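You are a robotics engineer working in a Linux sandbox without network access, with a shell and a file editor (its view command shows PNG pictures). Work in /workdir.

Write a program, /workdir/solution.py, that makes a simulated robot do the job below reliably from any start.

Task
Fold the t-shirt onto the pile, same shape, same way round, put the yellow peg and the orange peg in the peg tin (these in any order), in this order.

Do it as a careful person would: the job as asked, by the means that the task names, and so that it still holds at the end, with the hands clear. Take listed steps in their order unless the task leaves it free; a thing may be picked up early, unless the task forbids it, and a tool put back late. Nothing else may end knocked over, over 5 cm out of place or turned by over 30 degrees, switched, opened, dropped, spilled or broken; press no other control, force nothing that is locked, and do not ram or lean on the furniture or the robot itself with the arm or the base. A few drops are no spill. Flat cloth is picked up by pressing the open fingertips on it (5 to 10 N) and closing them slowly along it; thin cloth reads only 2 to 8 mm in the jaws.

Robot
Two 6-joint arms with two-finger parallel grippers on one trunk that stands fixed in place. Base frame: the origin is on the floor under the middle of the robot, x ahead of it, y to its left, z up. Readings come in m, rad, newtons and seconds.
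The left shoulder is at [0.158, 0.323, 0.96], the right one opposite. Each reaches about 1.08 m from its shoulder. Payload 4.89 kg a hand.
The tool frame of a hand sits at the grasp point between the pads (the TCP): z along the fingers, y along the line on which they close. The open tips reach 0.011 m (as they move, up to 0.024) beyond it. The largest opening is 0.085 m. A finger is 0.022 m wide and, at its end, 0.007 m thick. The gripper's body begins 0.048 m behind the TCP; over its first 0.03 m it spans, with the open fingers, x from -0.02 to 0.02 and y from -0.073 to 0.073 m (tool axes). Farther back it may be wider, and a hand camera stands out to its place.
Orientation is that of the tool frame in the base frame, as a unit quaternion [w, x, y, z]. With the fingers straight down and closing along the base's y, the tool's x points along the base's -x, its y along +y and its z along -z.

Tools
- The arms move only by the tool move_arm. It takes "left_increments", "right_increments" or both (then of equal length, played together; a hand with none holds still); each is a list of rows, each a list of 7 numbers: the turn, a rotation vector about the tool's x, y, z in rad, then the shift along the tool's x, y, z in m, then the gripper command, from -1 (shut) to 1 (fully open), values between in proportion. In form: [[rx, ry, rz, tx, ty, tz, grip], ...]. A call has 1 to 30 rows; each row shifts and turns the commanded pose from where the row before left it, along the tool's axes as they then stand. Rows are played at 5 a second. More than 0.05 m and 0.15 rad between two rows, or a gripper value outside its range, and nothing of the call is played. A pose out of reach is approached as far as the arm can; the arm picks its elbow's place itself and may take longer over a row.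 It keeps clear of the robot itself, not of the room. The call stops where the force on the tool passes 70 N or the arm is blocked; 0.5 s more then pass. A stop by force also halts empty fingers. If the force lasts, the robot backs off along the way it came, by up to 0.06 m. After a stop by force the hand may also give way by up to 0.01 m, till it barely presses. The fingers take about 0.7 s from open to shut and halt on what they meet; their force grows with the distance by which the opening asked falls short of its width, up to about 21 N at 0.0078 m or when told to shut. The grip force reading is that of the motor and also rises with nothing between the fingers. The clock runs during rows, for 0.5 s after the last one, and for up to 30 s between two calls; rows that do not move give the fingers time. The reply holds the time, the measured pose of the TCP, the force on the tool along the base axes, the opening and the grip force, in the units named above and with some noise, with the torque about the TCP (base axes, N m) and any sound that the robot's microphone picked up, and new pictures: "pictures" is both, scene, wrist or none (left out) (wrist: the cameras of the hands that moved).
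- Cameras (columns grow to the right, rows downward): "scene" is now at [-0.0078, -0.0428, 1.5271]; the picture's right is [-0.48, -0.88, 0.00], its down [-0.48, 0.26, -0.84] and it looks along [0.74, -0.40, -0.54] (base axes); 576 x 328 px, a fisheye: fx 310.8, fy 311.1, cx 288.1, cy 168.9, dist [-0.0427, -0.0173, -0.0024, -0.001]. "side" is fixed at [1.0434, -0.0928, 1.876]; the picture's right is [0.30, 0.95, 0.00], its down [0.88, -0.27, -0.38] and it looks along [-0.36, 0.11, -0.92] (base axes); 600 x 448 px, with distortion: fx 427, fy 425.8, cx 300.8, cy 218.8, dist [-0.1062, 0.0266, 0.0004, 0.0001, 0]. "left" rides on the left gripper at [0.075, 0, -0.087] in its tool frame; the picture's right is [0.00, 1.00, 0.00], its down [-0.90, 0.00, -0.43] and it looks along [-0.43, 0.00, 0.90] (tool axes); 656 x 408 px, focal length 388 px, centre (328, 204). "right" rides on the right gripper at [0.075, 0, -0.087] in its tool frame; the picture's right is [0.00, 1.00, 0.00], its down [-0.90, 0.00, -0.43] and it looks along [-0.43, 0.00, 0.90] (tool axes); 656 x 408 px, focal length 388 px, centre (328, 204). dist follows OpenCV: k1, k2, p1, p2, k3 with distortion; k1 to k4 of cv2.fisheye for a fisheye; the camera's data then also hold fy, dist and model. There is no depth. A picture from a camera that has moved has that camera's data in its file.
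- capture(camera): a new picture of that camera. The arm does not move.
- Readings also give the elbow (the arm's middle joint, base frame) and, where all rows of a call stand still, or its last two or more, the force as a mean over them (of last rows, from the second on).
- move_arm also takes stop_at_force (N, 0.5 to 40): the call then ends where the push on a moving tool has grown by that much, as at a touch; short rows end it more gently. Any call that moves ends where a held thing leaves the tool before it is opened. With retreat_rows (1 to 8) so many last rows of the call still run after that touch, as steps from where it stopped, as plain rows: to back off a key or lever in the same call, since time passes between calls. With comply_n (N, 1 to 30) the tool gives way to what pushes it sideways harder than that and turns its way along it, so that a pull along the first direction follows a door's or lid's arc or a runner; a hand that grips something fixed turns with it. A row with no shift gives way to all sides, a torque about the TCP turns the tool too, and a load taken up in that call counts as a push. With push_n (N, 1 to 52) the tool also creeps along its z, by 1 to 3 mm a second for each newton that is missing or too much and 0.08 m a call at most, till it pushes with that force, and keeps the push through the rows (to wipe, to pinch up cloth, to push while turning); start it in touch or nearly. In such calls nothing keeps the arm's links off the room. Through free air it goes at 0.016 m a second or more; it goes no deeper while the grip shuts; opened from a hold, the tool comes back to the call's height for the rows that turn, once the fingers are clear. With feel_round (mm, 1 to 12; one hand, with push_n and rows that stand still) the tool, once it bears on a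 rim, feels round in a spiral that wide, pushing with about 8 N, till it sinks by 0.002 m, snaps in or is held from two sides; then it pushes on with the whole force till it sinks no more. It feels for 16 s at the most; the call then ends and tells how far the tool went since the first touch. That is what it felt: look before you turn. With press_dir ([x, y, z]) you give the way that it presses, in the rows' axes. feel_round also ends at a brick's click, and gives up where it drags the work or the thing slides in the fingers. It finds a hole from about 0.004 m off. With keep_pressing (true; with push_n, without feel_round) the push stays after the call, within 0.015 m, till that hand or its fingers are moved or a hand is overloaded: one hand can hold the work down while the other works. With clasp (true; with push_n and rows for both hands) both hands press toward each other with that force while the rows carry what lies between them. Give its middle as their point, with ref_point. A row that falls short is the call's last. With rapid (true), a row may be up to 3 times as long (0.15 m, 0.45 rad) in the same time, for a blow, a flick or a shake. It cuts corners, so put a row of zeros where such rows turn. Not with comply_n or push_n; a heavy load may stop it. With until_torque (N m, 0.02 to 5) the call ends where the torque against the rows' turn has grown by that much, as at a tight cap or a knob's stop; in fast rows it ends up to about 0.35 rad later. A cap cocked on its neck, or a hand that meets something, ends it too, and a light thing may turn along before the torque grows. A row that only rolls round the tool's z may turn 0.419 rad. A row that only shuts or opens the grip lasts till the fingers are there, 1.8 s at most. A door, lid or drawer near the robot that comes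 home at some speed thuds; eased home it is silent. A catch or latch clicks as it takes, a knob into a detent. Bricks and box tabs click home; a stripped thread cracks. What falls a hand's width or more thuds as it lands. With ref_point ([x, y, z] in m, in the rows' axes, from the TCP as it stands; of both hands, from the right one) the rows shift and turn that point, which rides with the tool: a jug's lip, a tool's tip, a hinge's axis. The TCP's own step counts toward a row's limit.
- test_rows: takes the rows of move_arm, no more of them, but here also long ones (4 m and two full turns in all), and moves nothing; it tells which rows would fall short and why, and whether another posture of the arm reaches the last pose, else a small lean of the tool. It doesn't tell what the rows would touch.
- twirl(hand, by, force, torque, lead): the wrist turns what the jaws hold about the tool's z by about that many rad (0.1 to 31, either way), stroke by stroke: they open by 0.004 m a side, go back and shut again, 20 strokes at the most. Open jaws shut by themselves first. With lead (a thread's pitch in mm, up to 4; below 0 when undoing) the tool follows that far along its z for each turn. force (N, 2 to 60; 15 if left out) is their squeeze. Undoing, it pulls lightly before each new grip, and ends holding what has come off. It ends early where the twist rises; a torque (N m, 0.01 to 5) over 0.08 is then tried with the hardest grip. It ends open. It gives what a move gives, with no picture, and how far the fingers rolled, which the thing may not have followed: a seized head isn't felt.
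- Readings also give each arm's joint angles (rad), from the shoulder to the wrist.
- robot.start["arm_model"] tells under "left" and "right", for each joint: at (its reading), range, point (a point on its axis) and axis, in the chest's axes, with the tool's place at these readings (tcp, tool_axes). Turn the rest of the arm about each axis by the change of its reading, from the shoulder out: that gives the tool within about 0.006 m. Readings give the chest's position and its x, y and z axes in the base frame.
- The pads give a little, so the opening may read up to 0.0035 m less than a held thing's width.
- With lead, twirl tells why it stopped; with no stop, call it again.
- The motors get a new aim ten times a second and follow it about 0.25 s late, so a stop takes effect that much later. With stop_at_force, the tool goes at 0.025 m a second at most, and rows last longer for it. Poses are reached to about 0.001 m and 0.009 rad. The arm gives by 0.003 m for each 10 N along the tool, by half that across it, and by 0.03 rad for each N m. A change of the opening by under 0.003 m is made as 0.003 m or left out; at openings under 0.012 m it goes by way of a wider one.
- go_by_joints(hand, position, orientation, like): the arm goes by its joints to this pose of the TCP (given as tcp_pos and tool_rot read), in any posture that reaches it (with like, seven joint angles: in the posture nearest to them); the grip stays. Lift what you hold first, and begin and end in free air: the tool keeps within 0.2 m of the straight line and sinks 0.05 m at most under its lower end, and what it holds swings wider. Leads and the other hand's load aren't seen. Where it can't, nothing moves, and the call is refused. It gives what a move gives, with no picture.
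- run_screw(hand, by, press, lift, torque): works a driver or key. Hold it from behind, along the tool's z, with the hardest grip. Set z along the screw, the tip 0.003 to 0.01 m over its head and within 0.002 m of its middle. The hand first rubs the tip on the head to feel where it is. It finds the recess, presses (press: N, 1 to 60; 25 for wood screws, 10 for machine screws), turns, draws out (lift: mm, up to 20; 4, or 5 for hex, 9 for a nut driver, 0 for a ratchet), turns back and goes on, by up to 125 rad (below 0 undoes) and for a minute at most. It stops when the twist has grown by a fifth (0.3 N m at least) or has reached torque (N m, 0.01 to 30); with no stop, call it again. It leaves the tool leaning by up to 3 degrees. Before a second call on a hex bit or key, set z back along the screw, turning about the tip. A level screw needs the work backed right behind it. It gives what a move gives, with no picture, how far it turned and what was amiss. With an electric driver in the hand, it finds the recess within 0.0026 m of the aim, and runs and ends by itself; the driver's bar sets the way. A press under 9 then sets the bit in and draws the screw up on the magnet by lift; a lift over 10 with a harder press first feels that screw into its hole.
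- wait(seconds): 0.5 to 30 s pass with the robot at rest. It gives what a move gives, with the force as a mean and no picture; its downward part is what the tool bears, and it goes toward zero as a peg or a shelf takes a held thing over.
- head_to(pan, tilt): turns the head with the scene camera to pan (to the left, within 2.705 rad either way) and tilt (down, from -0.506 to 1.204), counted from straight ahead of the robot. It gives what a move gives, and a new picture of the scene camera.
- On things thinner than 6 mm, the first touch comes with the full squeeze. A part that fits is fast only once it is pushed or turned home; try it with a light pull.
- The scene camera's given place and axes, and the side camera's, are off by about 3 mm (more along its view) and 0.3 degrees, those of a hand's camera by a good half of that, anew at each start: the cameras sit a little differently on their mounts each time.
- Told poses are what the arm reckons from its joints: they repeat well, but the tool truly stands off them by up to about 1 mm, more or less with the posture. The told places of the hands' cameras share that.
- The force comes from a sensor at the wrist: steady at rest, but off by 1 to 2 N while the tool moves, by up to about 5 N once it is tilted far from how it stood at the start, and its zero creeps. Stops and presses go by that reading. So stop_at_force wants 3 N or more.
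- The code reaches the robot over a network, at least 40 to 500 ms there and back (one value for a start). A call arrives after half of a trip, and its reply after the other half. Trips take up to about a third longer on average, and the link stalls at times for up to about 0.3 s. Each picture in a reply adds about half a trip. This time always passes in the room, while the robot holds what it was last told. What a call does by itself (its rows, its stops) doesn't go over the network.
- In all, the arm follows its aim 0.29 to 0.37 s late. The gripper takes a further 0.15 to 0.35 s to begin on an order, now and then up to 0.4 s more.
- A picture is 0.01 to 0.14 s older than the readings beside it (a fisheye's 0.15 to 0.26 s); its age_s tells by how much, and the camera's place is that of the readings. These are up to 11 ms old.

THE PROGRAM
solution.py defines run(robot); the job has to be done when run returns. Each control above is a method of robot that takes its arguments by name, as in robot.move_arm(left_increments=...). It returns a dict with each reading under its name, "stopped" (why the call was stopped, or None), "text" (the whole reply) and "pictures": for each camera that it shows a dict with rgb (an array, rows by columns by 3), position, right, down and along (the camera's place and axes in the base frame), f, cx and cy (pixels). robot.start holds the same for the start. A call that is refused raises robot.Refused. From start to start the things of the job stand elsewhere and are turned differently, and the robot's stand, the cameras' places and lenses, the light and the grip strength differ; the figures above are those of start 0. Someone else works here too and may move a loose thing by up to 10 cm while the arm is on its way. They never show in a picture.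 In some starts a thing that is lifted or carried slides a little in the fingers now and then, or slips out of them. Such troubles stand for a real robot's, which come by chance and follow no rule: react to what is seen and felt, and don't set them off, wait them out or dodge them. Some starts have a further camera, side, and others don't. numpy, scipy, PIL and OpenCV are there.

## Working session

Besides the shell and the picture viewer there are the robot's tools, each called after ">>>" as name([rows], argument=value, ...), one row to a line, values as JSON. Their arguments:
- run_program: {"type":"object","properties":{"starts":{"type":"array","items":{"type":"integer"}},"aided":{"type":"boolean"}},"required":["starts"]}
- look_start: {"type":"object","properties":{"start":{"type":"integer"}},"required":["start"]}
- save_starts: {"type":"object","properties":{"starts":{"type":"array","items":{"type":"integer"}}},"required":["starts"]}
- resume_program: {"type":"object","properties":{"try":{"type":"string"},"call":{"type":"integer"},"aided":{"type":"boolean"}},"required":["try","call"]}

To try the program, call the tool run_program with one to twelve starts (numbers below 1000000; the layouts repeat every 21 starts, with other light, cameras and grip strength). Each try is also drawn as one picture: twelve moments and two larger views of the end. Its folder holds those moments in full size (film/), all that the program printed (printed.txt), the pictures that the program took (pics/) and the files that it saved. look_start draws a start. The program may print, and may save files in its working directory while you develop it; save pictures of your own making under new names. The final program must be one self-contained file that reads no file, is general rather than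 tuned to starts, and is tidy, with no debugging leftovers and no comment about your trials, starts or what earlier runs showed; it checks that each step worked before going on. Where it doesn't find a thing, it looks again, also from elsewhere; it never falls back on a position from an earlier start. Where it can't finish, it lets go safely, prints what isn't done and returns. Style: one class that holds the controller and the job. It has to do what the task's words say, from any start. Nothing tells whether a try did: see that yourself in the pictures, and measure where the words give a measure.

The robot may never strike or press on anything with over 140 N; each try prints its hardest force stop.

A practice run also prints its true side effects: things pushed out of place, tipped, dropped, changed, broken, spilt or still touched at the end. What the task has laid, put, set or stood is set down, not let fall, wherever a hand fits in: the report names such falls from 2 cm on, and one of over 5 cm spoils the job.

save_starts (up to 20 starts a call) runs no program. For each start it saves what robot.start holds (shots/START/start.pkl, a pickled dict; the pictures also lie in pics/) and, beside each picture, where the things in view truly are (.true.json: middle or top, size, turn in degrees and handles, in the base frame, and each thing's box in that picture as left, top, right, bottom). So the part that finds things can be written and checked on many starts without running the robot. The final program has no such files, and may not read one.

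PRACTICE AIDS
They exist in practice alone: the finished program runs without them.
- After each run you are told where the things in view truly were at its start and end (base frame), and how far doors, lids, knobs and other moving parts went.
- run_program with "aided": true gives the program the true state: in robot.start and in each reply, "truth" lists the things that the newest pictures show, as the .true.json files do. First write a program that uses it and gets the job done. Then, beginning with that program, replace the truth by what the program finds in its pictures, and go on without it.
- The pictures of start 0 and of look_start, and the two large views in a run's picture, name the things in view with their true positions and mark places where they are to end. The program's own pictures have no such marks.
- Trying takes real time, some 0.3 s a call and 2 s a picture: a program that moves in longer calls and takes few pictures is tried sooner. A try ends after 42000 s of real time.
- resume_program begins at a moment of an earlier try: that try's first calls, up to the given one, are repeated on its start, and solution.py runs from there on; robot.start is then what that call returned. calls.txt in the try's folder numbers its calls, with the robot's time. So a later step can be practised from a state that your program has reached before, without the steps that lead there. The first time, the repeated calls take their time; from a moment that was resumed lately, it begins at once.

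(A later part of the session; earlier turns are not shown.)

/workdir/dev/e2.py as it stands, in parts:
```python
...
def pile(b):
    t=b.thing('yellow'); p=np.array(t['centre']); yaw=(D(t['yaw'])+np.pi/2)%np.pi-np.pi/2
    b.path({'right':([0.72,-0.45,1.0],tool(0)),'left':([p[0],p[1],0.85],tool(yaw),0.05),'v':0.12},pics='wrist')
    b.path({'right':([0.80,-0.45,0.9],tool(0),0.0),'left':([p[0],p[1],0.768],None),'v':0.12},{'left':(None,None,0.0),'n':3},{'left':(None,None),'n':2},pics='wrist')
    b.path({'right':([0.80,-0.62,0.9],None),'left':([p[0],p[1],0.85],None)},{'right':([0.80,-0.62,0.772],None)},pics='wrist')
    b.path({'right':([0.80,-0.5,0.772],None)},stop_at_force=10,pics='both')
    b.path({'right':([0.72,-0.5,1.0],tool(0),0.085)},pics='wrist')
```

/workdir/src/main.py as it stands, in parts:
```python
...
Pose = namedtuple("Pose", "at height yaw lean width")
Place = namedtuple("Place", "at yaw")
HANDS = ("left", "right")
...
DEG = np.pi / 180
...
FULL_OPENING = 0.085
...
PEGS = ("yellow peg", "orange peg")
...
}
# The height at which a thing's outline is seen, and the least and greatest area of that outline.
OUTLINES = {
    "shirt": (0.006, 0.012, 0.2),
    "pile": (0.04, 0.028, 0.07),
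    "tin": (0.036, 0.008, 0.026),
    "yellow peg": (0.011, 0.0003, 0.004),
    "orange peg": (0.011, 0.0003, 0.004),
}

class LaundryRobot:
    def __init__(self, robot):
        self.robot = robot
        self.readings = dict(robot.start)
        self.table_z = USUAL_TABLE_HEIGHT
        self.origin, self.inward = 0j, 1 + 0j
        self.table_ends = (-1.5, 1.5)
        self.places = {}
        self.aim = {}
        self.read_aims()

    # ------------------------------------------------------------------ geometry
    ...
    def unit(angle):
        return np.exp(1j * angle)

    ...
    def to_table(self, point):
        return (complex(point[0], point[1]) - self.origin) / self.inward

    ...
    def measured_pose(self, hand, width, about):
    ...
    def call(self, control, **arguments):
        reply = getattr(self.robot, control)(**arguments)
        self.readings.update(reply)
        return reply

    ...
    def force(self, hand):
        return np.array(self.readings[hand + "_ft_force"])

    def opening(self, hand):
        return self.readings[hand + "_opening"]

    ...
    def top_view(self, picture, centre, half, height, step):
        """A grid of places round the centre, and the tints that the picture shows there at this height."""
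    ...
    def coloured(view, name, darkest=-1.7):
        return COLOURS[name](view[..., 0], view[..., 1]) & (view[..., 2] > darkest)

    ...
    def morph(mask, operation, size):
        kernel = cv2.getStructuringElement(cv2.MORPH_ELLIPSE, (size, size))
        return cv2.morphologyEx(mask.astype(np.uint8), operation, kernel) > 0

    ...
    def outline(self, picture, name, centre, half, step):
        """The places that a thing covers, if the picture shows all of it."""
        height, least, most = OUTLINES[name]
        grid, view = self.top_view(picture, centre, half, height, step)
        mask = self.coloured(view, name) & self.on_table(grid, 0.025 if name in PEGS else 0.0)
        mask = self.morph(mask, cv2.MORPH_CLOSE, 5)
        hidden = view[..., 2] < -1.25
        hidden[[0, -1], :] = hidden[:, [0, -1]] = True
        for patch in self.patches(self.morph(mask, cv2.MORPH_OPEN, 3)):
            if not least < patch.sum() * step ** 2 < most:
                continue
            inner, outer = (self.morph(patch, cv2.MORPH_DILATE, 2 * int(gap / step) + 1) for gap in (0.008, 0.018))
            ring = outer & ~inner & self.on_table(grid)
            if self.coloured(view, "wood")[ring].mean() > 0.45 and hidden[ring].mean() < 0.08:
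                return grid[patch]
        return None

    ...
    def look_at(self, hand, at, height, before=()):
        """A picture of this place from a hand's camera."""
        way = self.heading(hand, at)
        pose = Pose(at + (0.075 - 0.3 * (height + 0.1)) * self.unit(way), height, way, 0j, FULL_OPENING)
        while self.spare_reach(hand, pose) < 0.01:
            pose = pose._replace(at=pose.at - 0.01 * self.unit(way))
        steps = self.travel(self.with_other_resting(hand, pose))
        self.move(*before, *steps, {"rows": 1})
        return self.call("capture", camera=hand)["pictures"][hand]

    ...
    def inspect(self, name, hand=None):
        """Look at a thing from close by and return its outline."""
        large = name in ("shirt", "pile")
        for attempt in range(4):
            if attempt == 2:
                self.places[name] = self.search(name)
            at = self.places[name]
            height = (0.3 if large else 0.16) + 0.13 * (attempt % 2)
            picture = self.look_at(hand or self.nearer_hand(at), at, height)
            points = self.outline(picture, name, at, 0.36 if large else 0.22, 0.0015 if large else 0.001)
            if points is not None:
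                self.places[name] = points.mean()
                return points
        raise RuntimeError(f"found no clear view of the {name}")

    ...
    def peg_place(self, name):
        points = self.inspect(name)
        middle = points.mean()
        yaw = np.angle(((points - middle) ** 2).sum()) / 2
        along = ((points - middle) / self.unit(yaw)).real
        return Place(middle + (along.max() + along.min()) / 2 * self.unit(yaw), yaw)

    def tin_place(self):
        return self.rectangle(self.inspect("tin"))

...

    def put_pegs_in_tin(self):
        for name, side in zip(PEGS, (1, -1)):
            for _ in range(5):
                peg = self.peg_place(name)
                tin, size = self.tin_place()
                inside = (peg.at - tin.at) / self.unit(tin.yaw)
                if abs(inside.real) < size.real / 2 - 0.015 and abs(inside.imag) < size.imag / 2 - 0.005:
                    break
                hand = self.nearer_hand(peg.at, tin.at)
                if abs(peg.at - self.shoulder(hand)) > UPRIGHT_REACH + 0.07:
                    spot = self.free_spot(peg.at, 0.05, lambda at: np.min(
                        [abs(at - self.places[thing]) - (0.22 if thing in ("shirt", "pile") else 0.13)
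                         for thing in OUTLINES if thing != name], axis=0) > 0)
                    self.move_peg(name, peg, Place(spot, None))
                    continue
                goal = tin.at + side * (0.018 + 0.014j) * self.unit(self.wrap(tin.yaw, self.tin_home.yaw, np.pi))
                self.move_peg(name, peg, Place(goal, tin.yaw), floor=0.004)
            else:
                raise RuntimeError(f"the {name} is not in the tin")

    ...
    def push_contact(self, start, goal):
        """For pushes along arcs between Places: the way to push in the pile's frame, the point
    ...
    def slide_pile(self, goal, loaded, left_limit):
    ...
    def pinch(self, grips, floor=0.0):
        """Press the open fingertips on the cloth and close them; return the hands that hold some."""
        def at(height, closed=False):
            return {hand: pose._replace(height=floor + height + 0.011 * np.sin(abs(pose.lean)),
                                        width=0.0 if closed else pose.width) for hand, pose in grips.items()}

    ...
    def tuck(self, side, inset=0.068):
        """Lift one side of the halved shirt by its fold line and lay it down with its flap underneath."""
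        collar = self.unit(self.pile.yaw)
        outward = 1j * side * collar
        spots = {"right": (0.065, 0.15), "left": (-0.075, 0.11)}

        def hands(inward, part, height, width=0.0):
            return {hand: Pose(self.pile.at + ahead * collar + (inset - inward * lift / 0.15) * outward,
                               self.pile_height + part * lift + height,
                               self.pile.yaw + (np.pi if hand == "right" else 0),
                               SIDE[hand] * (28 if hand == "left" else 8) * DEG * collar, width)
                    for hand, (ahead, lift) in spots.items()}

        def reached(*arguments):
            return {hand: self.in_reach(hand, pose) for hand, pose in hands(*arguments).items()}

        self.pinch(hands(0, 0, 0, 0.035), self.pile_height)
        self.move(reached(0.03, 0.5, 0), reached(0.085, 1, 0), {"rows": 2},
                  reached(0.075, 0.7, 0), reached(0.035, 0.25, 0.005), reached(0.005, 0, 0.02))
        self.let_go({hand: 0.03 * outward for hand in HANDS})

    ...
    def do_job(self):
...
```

```bash
cd /workdir; python - <<'E'
s=open('src/main.py').read()
def rep(a,b,n=1):
    global s
    assert s.count(a)>=1,a
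    s=s.replace(a,b) if n==0 else s.replace(a,b,n)
rep('''# The height at which a thing's outline is seen, and the least and greatest area of that outline.
OUTLINES = {
    "shirt": (0.006, 0.012, 0.2),
    "pile": (0.04, 0.028, 0.07),
    "tin": (0.036, 0.008, 0.026),
    "yellow peg": (0.011, 0.0003, 0.004),
    "orange peg": (0.011, 0.0003, 0.004),
}''','''# The height at which a thing's outline is seen, and the least area and greatest radius of that outline.
OUTLINES = {
    "shirt": (0.006, 0.012, 0.35),
    "pile": (0.04, 0.028, 0.2),
    "tin": (0.036, 0.008, 0.125),
    "yellow peg": (0.011, 0.0003, 0.065),
    "orange peg": (0.011, 0.0003, 0.065),
}''')
rep('''        height, least, most = OUTLINES[name]''','''        height, area, radius = OUTLINES[name]''')
rep('''            if not least < patch.sum() * step ** 2 < most:
                continue''','''            if patch.sum() * step ** 2 < area or abs(grid[patch] - grid[patch].mean()).max() > radius:
                continue''')
rep('''        pose = Pose(at + (0.075 - 0.3 * (height + 0.1)) * self.unit(way), height, way, 0j, FULL_OPENING)''',
'''        pose = Pose(at + (0.09 - 0.58 * height) * self.unit(way), height, way, 0j, FULL_OPENING)''')
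rep('''            height = (0.3 if large else 0.16) + 0.13 * (attempt % 2)''','''            height = (0.31 if large else 0.2) + 0.12 * (attempt % 2)''')
rep('''    def put_pegs_in_tin(self):
        for name, side in zip(PEGS, (1, -1)):
            for _ in range(5):
                peg = self.peg_place(name)
                tin, size = self.tin_place()
                inside = (peg.at - tin.at) / self.unit(tin.yaw)
                if abs(inside.real) < size.real / 2 - 0.015 and abs(inside.imag) < size.imag / 2 - 0.005:
                    break
                hand''','''    def lies_in_tin(self, name, tin, size):
        """Whether the last picture shows the whole peg within the tin's walls."""
        grid, view = self.top_view(self.picture, tin.at, 0.15, 0.015, 0.001)
        local = (grid - tin.at) / self.unit(tin.yaw)
        peg = self.morph(self.coloured(view, name, -2.5), cv2.MORPH_OPEN, 3)
        inside = (abs(local.real) < size.real / 2) & (abs(local.imag) < size.imag / 2)
        return (peg & inside).sum() > max(250, 10 * (peg & ~inside & (abs(local) < 0.09)).sum())

    def put_pegs_in_tin(self):
        for name, side in zip(PEGS, (1, -1)):
            for _ in range(6):
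                tin, size = self.tin_place()
                if self.lies_in_tin(name, tin, size):
                    break
                peg = self.peg_place(name)
                hand''')
rep('''        return self.call("capture", camera=hand)["pictures"][hand]''','''        self.picture = self.call("capture", camera=hand)["pictures"][hand]
        return self.picture''')
rep('''        self.aim = {}
''','''        self.aim = {}
        self.picture = None
''')
open('src/main.py','w').write(s)
E
for a in "dry=1,n=3,pa=0" "dry=1,n=14,pa=24" "dry=1,n=0,pa=-10" "dry=1,n=13,pa=10"; do echo == $a; timeout 140 python dev/w1.py x "$a" 2>&1 | tail -32; done
```

```text
== dry=1,n=3,pa=0
[22] peg yellow peg 0.16+0.45j -> 0.20+0.48j True
[32] peg orange peg 0.20+0.27j -> 0.26+0.40j True
[45] tin 0.09+0.42j
[45] spread
[53] push 0.214-0.429j 0 -> 0.253-0.264j -24 diff 0.26 dir 90 got 0.254-0.266j -24
  ? push_pile right at 0.37-0.37j z0.01 spare -0.008 q6 -27 lean 25
[62] push 0.254-0.266j -24 -> 0.110-0.190j -90 diff 0.82 dir -180 got 0.142-0.194j -93
[69] push 0.141-0.194j -93 -> 0.110-0.190j -90 diff 0.25 dir -90 got 0.111-0.191j -90
[70] halve
[87] tuck
  ? pinch left at 0.18-0.12j z0.10 spare -0.002 q6 -57 lean 28
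  ? pinch left at 0.18-0.12j z0.06 spare 0.002 q6 -57 lean 28
  ? pinch left at 0.18-0.12j z0.05 spare 0.003 q6 -57 lean 28
  ? pinch left at 0.18-0.12j z0.05 spare 0.003 q6 -57 lean 28
[98] tuck
[116] push 0.111-0.191j -90 -> 0.213-0.429j 0 diff 0.71 dir 0 got 0.211-0.414j 3
[130] tin 0.08+0.29j
[142] peg yellow peg 0.20+0.48j -> 0.08+0.31j True
[156] peg orange peg 0.26+0.40j -> 0.09+0.27j True
end 159 cloth 0 [-0.004  0.016  0.061] {'tin': '-0.000-0.000j', 'yellow': '-0.018-0.014j', 'orange': '0.018+0.014j'}
== dry=1,n=14,pa=24
[22] peg orange peg 0.27+0.33j -> 0.34+0.33j True
[33] tin 0.21+0.33j
[33] spread
[40] push 0.214-0.420j 24 -> 0.196-0.332j 9 diff 0.38 dir 90 got 0.194-0.335j 9
[49] push 0.194-0.335j 9 -> 0.219-0.466j -52 diff 0.85 dir -90 got 0.198-0.436j -53
[56] push 0.199-0.436j -53 -> 0.110-0.285j -90 diff 0.44 dir -180 got 0.116-0.288j -91
[59] halve
[75] tuck
[86] tuck
[104] push 0.115-0.288j -91 -> 0.255-0.536j 8 diff 0.63 dir 0 got 0.250-0.526j 11
[111] push 0.246-0.524j 11 -> 0.214-0.420j 24 diff 0.18 dir 90 got 0.218-0.421j 24
[124] tin 0.21+0.15j
[136] peg yellow peg 0.09+0.41j -> 0.22+0.17j True
[150] peg orange peg 0.34+0.33j -> 0.21+0.13j True
end 153 cloth 0 [ 0.004 -0.001  0.006] {'tin': '0.000+0.000j', 'yellow': '0.019+0.014j', 'orange': '-0.017-0.014j'}
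== dry=1,n=0,pa=-10
[22] peg yellow peg 0.31+0.03j -> 0.28+0.39j True
[32] peg orange peg 0.23+0.26j -> 0.18+0.39j True
[44] tin 0.41+0.30j
[44] spread
[53] push 0.218-0.620j -10 -> 0.256-0.486j -30 diff 0.19 dir 90 got 0.258-0.489j -31
  ? push_pile right at 0.37-0.60j z0.01 spare -0.009 q6 -21 lean 25
[62] push 0.258-0.489j -31 -> 0.110-0.195j -90 diff 0.69 dir 180 got 0.105-0.199j -91
[65] halve
[81] tuck
  ? pinch left at 0.17-0.13j z0.10 spare 0.001 q6 -57 lean 28
[92] tuck
[111] push 0.105-0.199j -91 -> 0.218-0.620j -10 diff 0.98 dir 0 got 0.219-0.601j -9
[117] push 0.214-0.604j -9 -> 0.191-0.687j -10 diff 0.26 dir -90 got 0.195-0.685j -10
[124] push 0.190-0.688j -10 -> 0.218-0.620j -10 diff 0.52 dir 90 got 0.219-0.623j -10
[139] tin 0.12+0.04j
[153] peg yellow peg 0.28+0.39j -> 0.12+0.06j True
[168] peg orange peg 0.18+0.39j -> 0.13+0.02j True
end 171 cloth 0 [ 0.001 -0.002 -0.   ] {'tin': '-0.000-0.000j', 'yellow': '-0.017-0.014j', 'orange': '0.019+0.014j'}
== dry=1,n=13,pa=10
[21] peg yellow peg 0.18+0.49j -> 0.06+0.58j True
[33] peg orange peg 0.12+0.34j -> 0.26+0.58j True
[46] tin 0.16+0.50j
[46] spread
[56] push 0.219-0.481j 10 -> 0.217-0.319j -38 diff 0.55 dir 90 got 0.220-0.323j -39
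  ? push_pile right at 0.32-0.45j z0.01 spare -0.004 q6 -38 lean 25
[64] push 0.221-0.323j -39 -> 0.110-0.110j -90 diff 0.65 dir -180 got 0.111-0.114j -91
[67] halve
[83] tuck
  ? pinch left at 0.18-0.04j z0.10 spare -0.016 q6 -64 lean 28
  ? pinch left at 0.18-0.04j z0.06 spare -0.012 q6 -64 lean 28
  ? pinch left at 0.18-0.04j z0.05 spare -0.012 q6 -64 lean 28
  ? pinch left at 0.18-0.04j z0.05 spare -0.012 q6 -64 lean 28
[94] tuck
[112] push 0.110-0.114j -91 -> 0.197-0.349j 8 diff 0.85 dir 0 got 0.184-0.292j 10
[119] push 0.179-0.294j 10 -> 0.218-0.481j 10 diff 0.08 dir -90 got 0.221-0.478j 10
[134] tin 0.16+0.18j
[146] peg yellow peg 0.06+0.58j -> 0.15+0.20j True
[161] peg orange peg 0.26+0.58j -> 0.17+0.16j True
end 165 cloth 0 [0.002 0.002 0.   ] {'tin': '-0.000-0.000j', 'yellow': '-0.016-0.014j', 'orange': '0.017+0.013j'}
```

```bash
cd /workdir; python - <<'E'
s=open('src/main.py').read()
def rep(a,b):
    global s
    assert s.count(a)==1,a
    s=s.replace(a,b)
rep('''        self.pinch(hands(0, 0, 0, 0.035), self.pile_height)
''','''        self.pinch(reached(0, 0, 0, 0.035), self.pile_height)
''')
open('src/main.py','w').write(s)
E
cat > dev/log.py <<'E'


import time as _time, sys as _sys, traceback as _tb
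np.set_printoptions(precision=3, suppress=True, linewidth=200)
class Dev(LaundryRobot):
    truth = {}
    def __init__(s, robot):
        s.t0 = _time.time(); s.n = 0; super().__init__(robot); s.note(robot.start)
    def log(s, *a): print(f"[{s.n} {s.readings['time_s']:.1f}|{_time.time()-s.t0:.0f}]", *a, flush=True)
    def note(s, r):
        for t in r.get('truth') or []: s.truth[t['name']] = t
    def true(s, name):
        key = {'tin': 'peg tin', 'shirt': 'sky', 'pile': 'red'}.get(name, name)
        for k, t in s.truth.items():
            if key in k and 'goal' not in k:
                return f"true {s.to_table(t.get('centre', t.get('top'))):.3f} {t.get('yaw', 0) - np.angle(s.inward) / DEG:.0f}" + (
                    ' corners ' + ' '.join(f'{s.to_table(c):.3f}' for c in t['own_corners']) + f" neck {s.to_table(t['neck']):.3f} top {t.get('top_z')}" if 'own_corners' in t else '')
        return ''
    def call(s, control, **k):
        r = super().call(control, **k); s.n += 1; s.note(r)
        f = _sys._getframe(1); names = []
        while f and len(names) < 3:
            if f.f_code.co_name not in ('move', 'call', '<lambda>', '<genexpr>'): names.append(f.f_code.co_name)
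            f = f.f_back
        hs = [h for h in HANDS if h + '_increments' in k]
        s.log(control, '<'.join(names), len(k[hs[0] + '_increments']) if hs else k.get('camera', ''), 'R' if k.get('rapid') else '',
              *[f"{h[0]}: {s.measured_pose(h, s.aim[h].width, 0).at:.3f} z{s.measured_pose(h, s.aim[h].width, 0).height:.3f} F{s.force(h)} o{s.opening(h)}" for h in hs])
        for l in r['text'].split('\n'):
            if not l.startswith(('time_s', 'left_', 'right_', 'chest', 'head pan', 'left joints', 'right joints', 'taken')): print('   !', l[:250])
        return r
    def snap(s, *cams):
        for c in cams:
            try: s.call('capture', camera=c)
            except s.robot.Refused: pass
    def survey(s):
        super().survey(); s.log('>> table', s.origin, np.angle(s.inward) / DEG, np.array(s.table_ends))
        for n, p in s.places.items(): s.log('>> survey', n, f'{p:.3f}', s.true(n))
    def peg_place(s, name):
        p = super().peg_place(name); s.log('>>', name, f'{p.at:.3f} {p.yaw/DEG:.0f}', s.true(name)); return p
    def tin_place(s):
        p, size = super().tin_place(); s.log('>> tin', f'{p.at:.3f} {p.yaw/DEG:.0f} size {size:.3f}', s.true('tin')); return p, size
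    def lies_in_tin(s, *a):
        x = super().lies_in_tin(*a); s.log('>> in tin', a[0], x, s.true(a[0])); return x
    def measure_pile(s):
        super().measure_pile(); s.log('>> pile', f'{s.pile.at:.3f} {s.pile.yaw/DEG:.1f} size {s.pile_size:.3f} h {s.pile_height:.4f}', s.true('pile'))
    def see_pile(s, loaded):
        super().see_pile(loaded); s.log('>> see pile', f'{s.pile.at:.3f} {s.pile.yaw/DEG:.1f}', s.true('pile'))
    def push_pile(s, goal, loaded):
        d = s.push_contact(Place(*map(np.array, s.pile)), Place(*map(np.array, goal)))
        s.log(f'>> push {s.pile.at:.3f} {s.pile.yaw/DEG:.0f} -> {goal.at:.3f} {goal.yaw/DEG:.0f} diff {d[2]:.2f} dir {np.angle(d[0])/DEG:.0f}'); super().push_pile(goal, loaded)
    def move_peg(s, n, p, g, **k):
        x = super().move_peg(n, p, g, **k); s.log(f'>> moved {n} {p.at:.3f} -> {g.at:.3f}', x); return x
E
cat > dev/r1.py <<'E'
class Try(Dev):
    def fold_shirt(s):
        pts = s.inspect('shirt'); limit = pts.imag.min() - 0.015
        s.slide_pile(Place(complex(0.11, min(s.pile.at.imag, limit - 0.15)), -np.pi / 2), False, limit)
        s.slide_pile(s.pile_home, False, max(limit, s.pile_home.at.imag + 0.14))
def run(robot):
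    try: Try(robot).do_job()
    except Exception: print(_tb.format_exc())
E
cat src/main.py dev/log.py dev/r1.py > solution.py; python -c "import solution"
```

```text
(no output)
```

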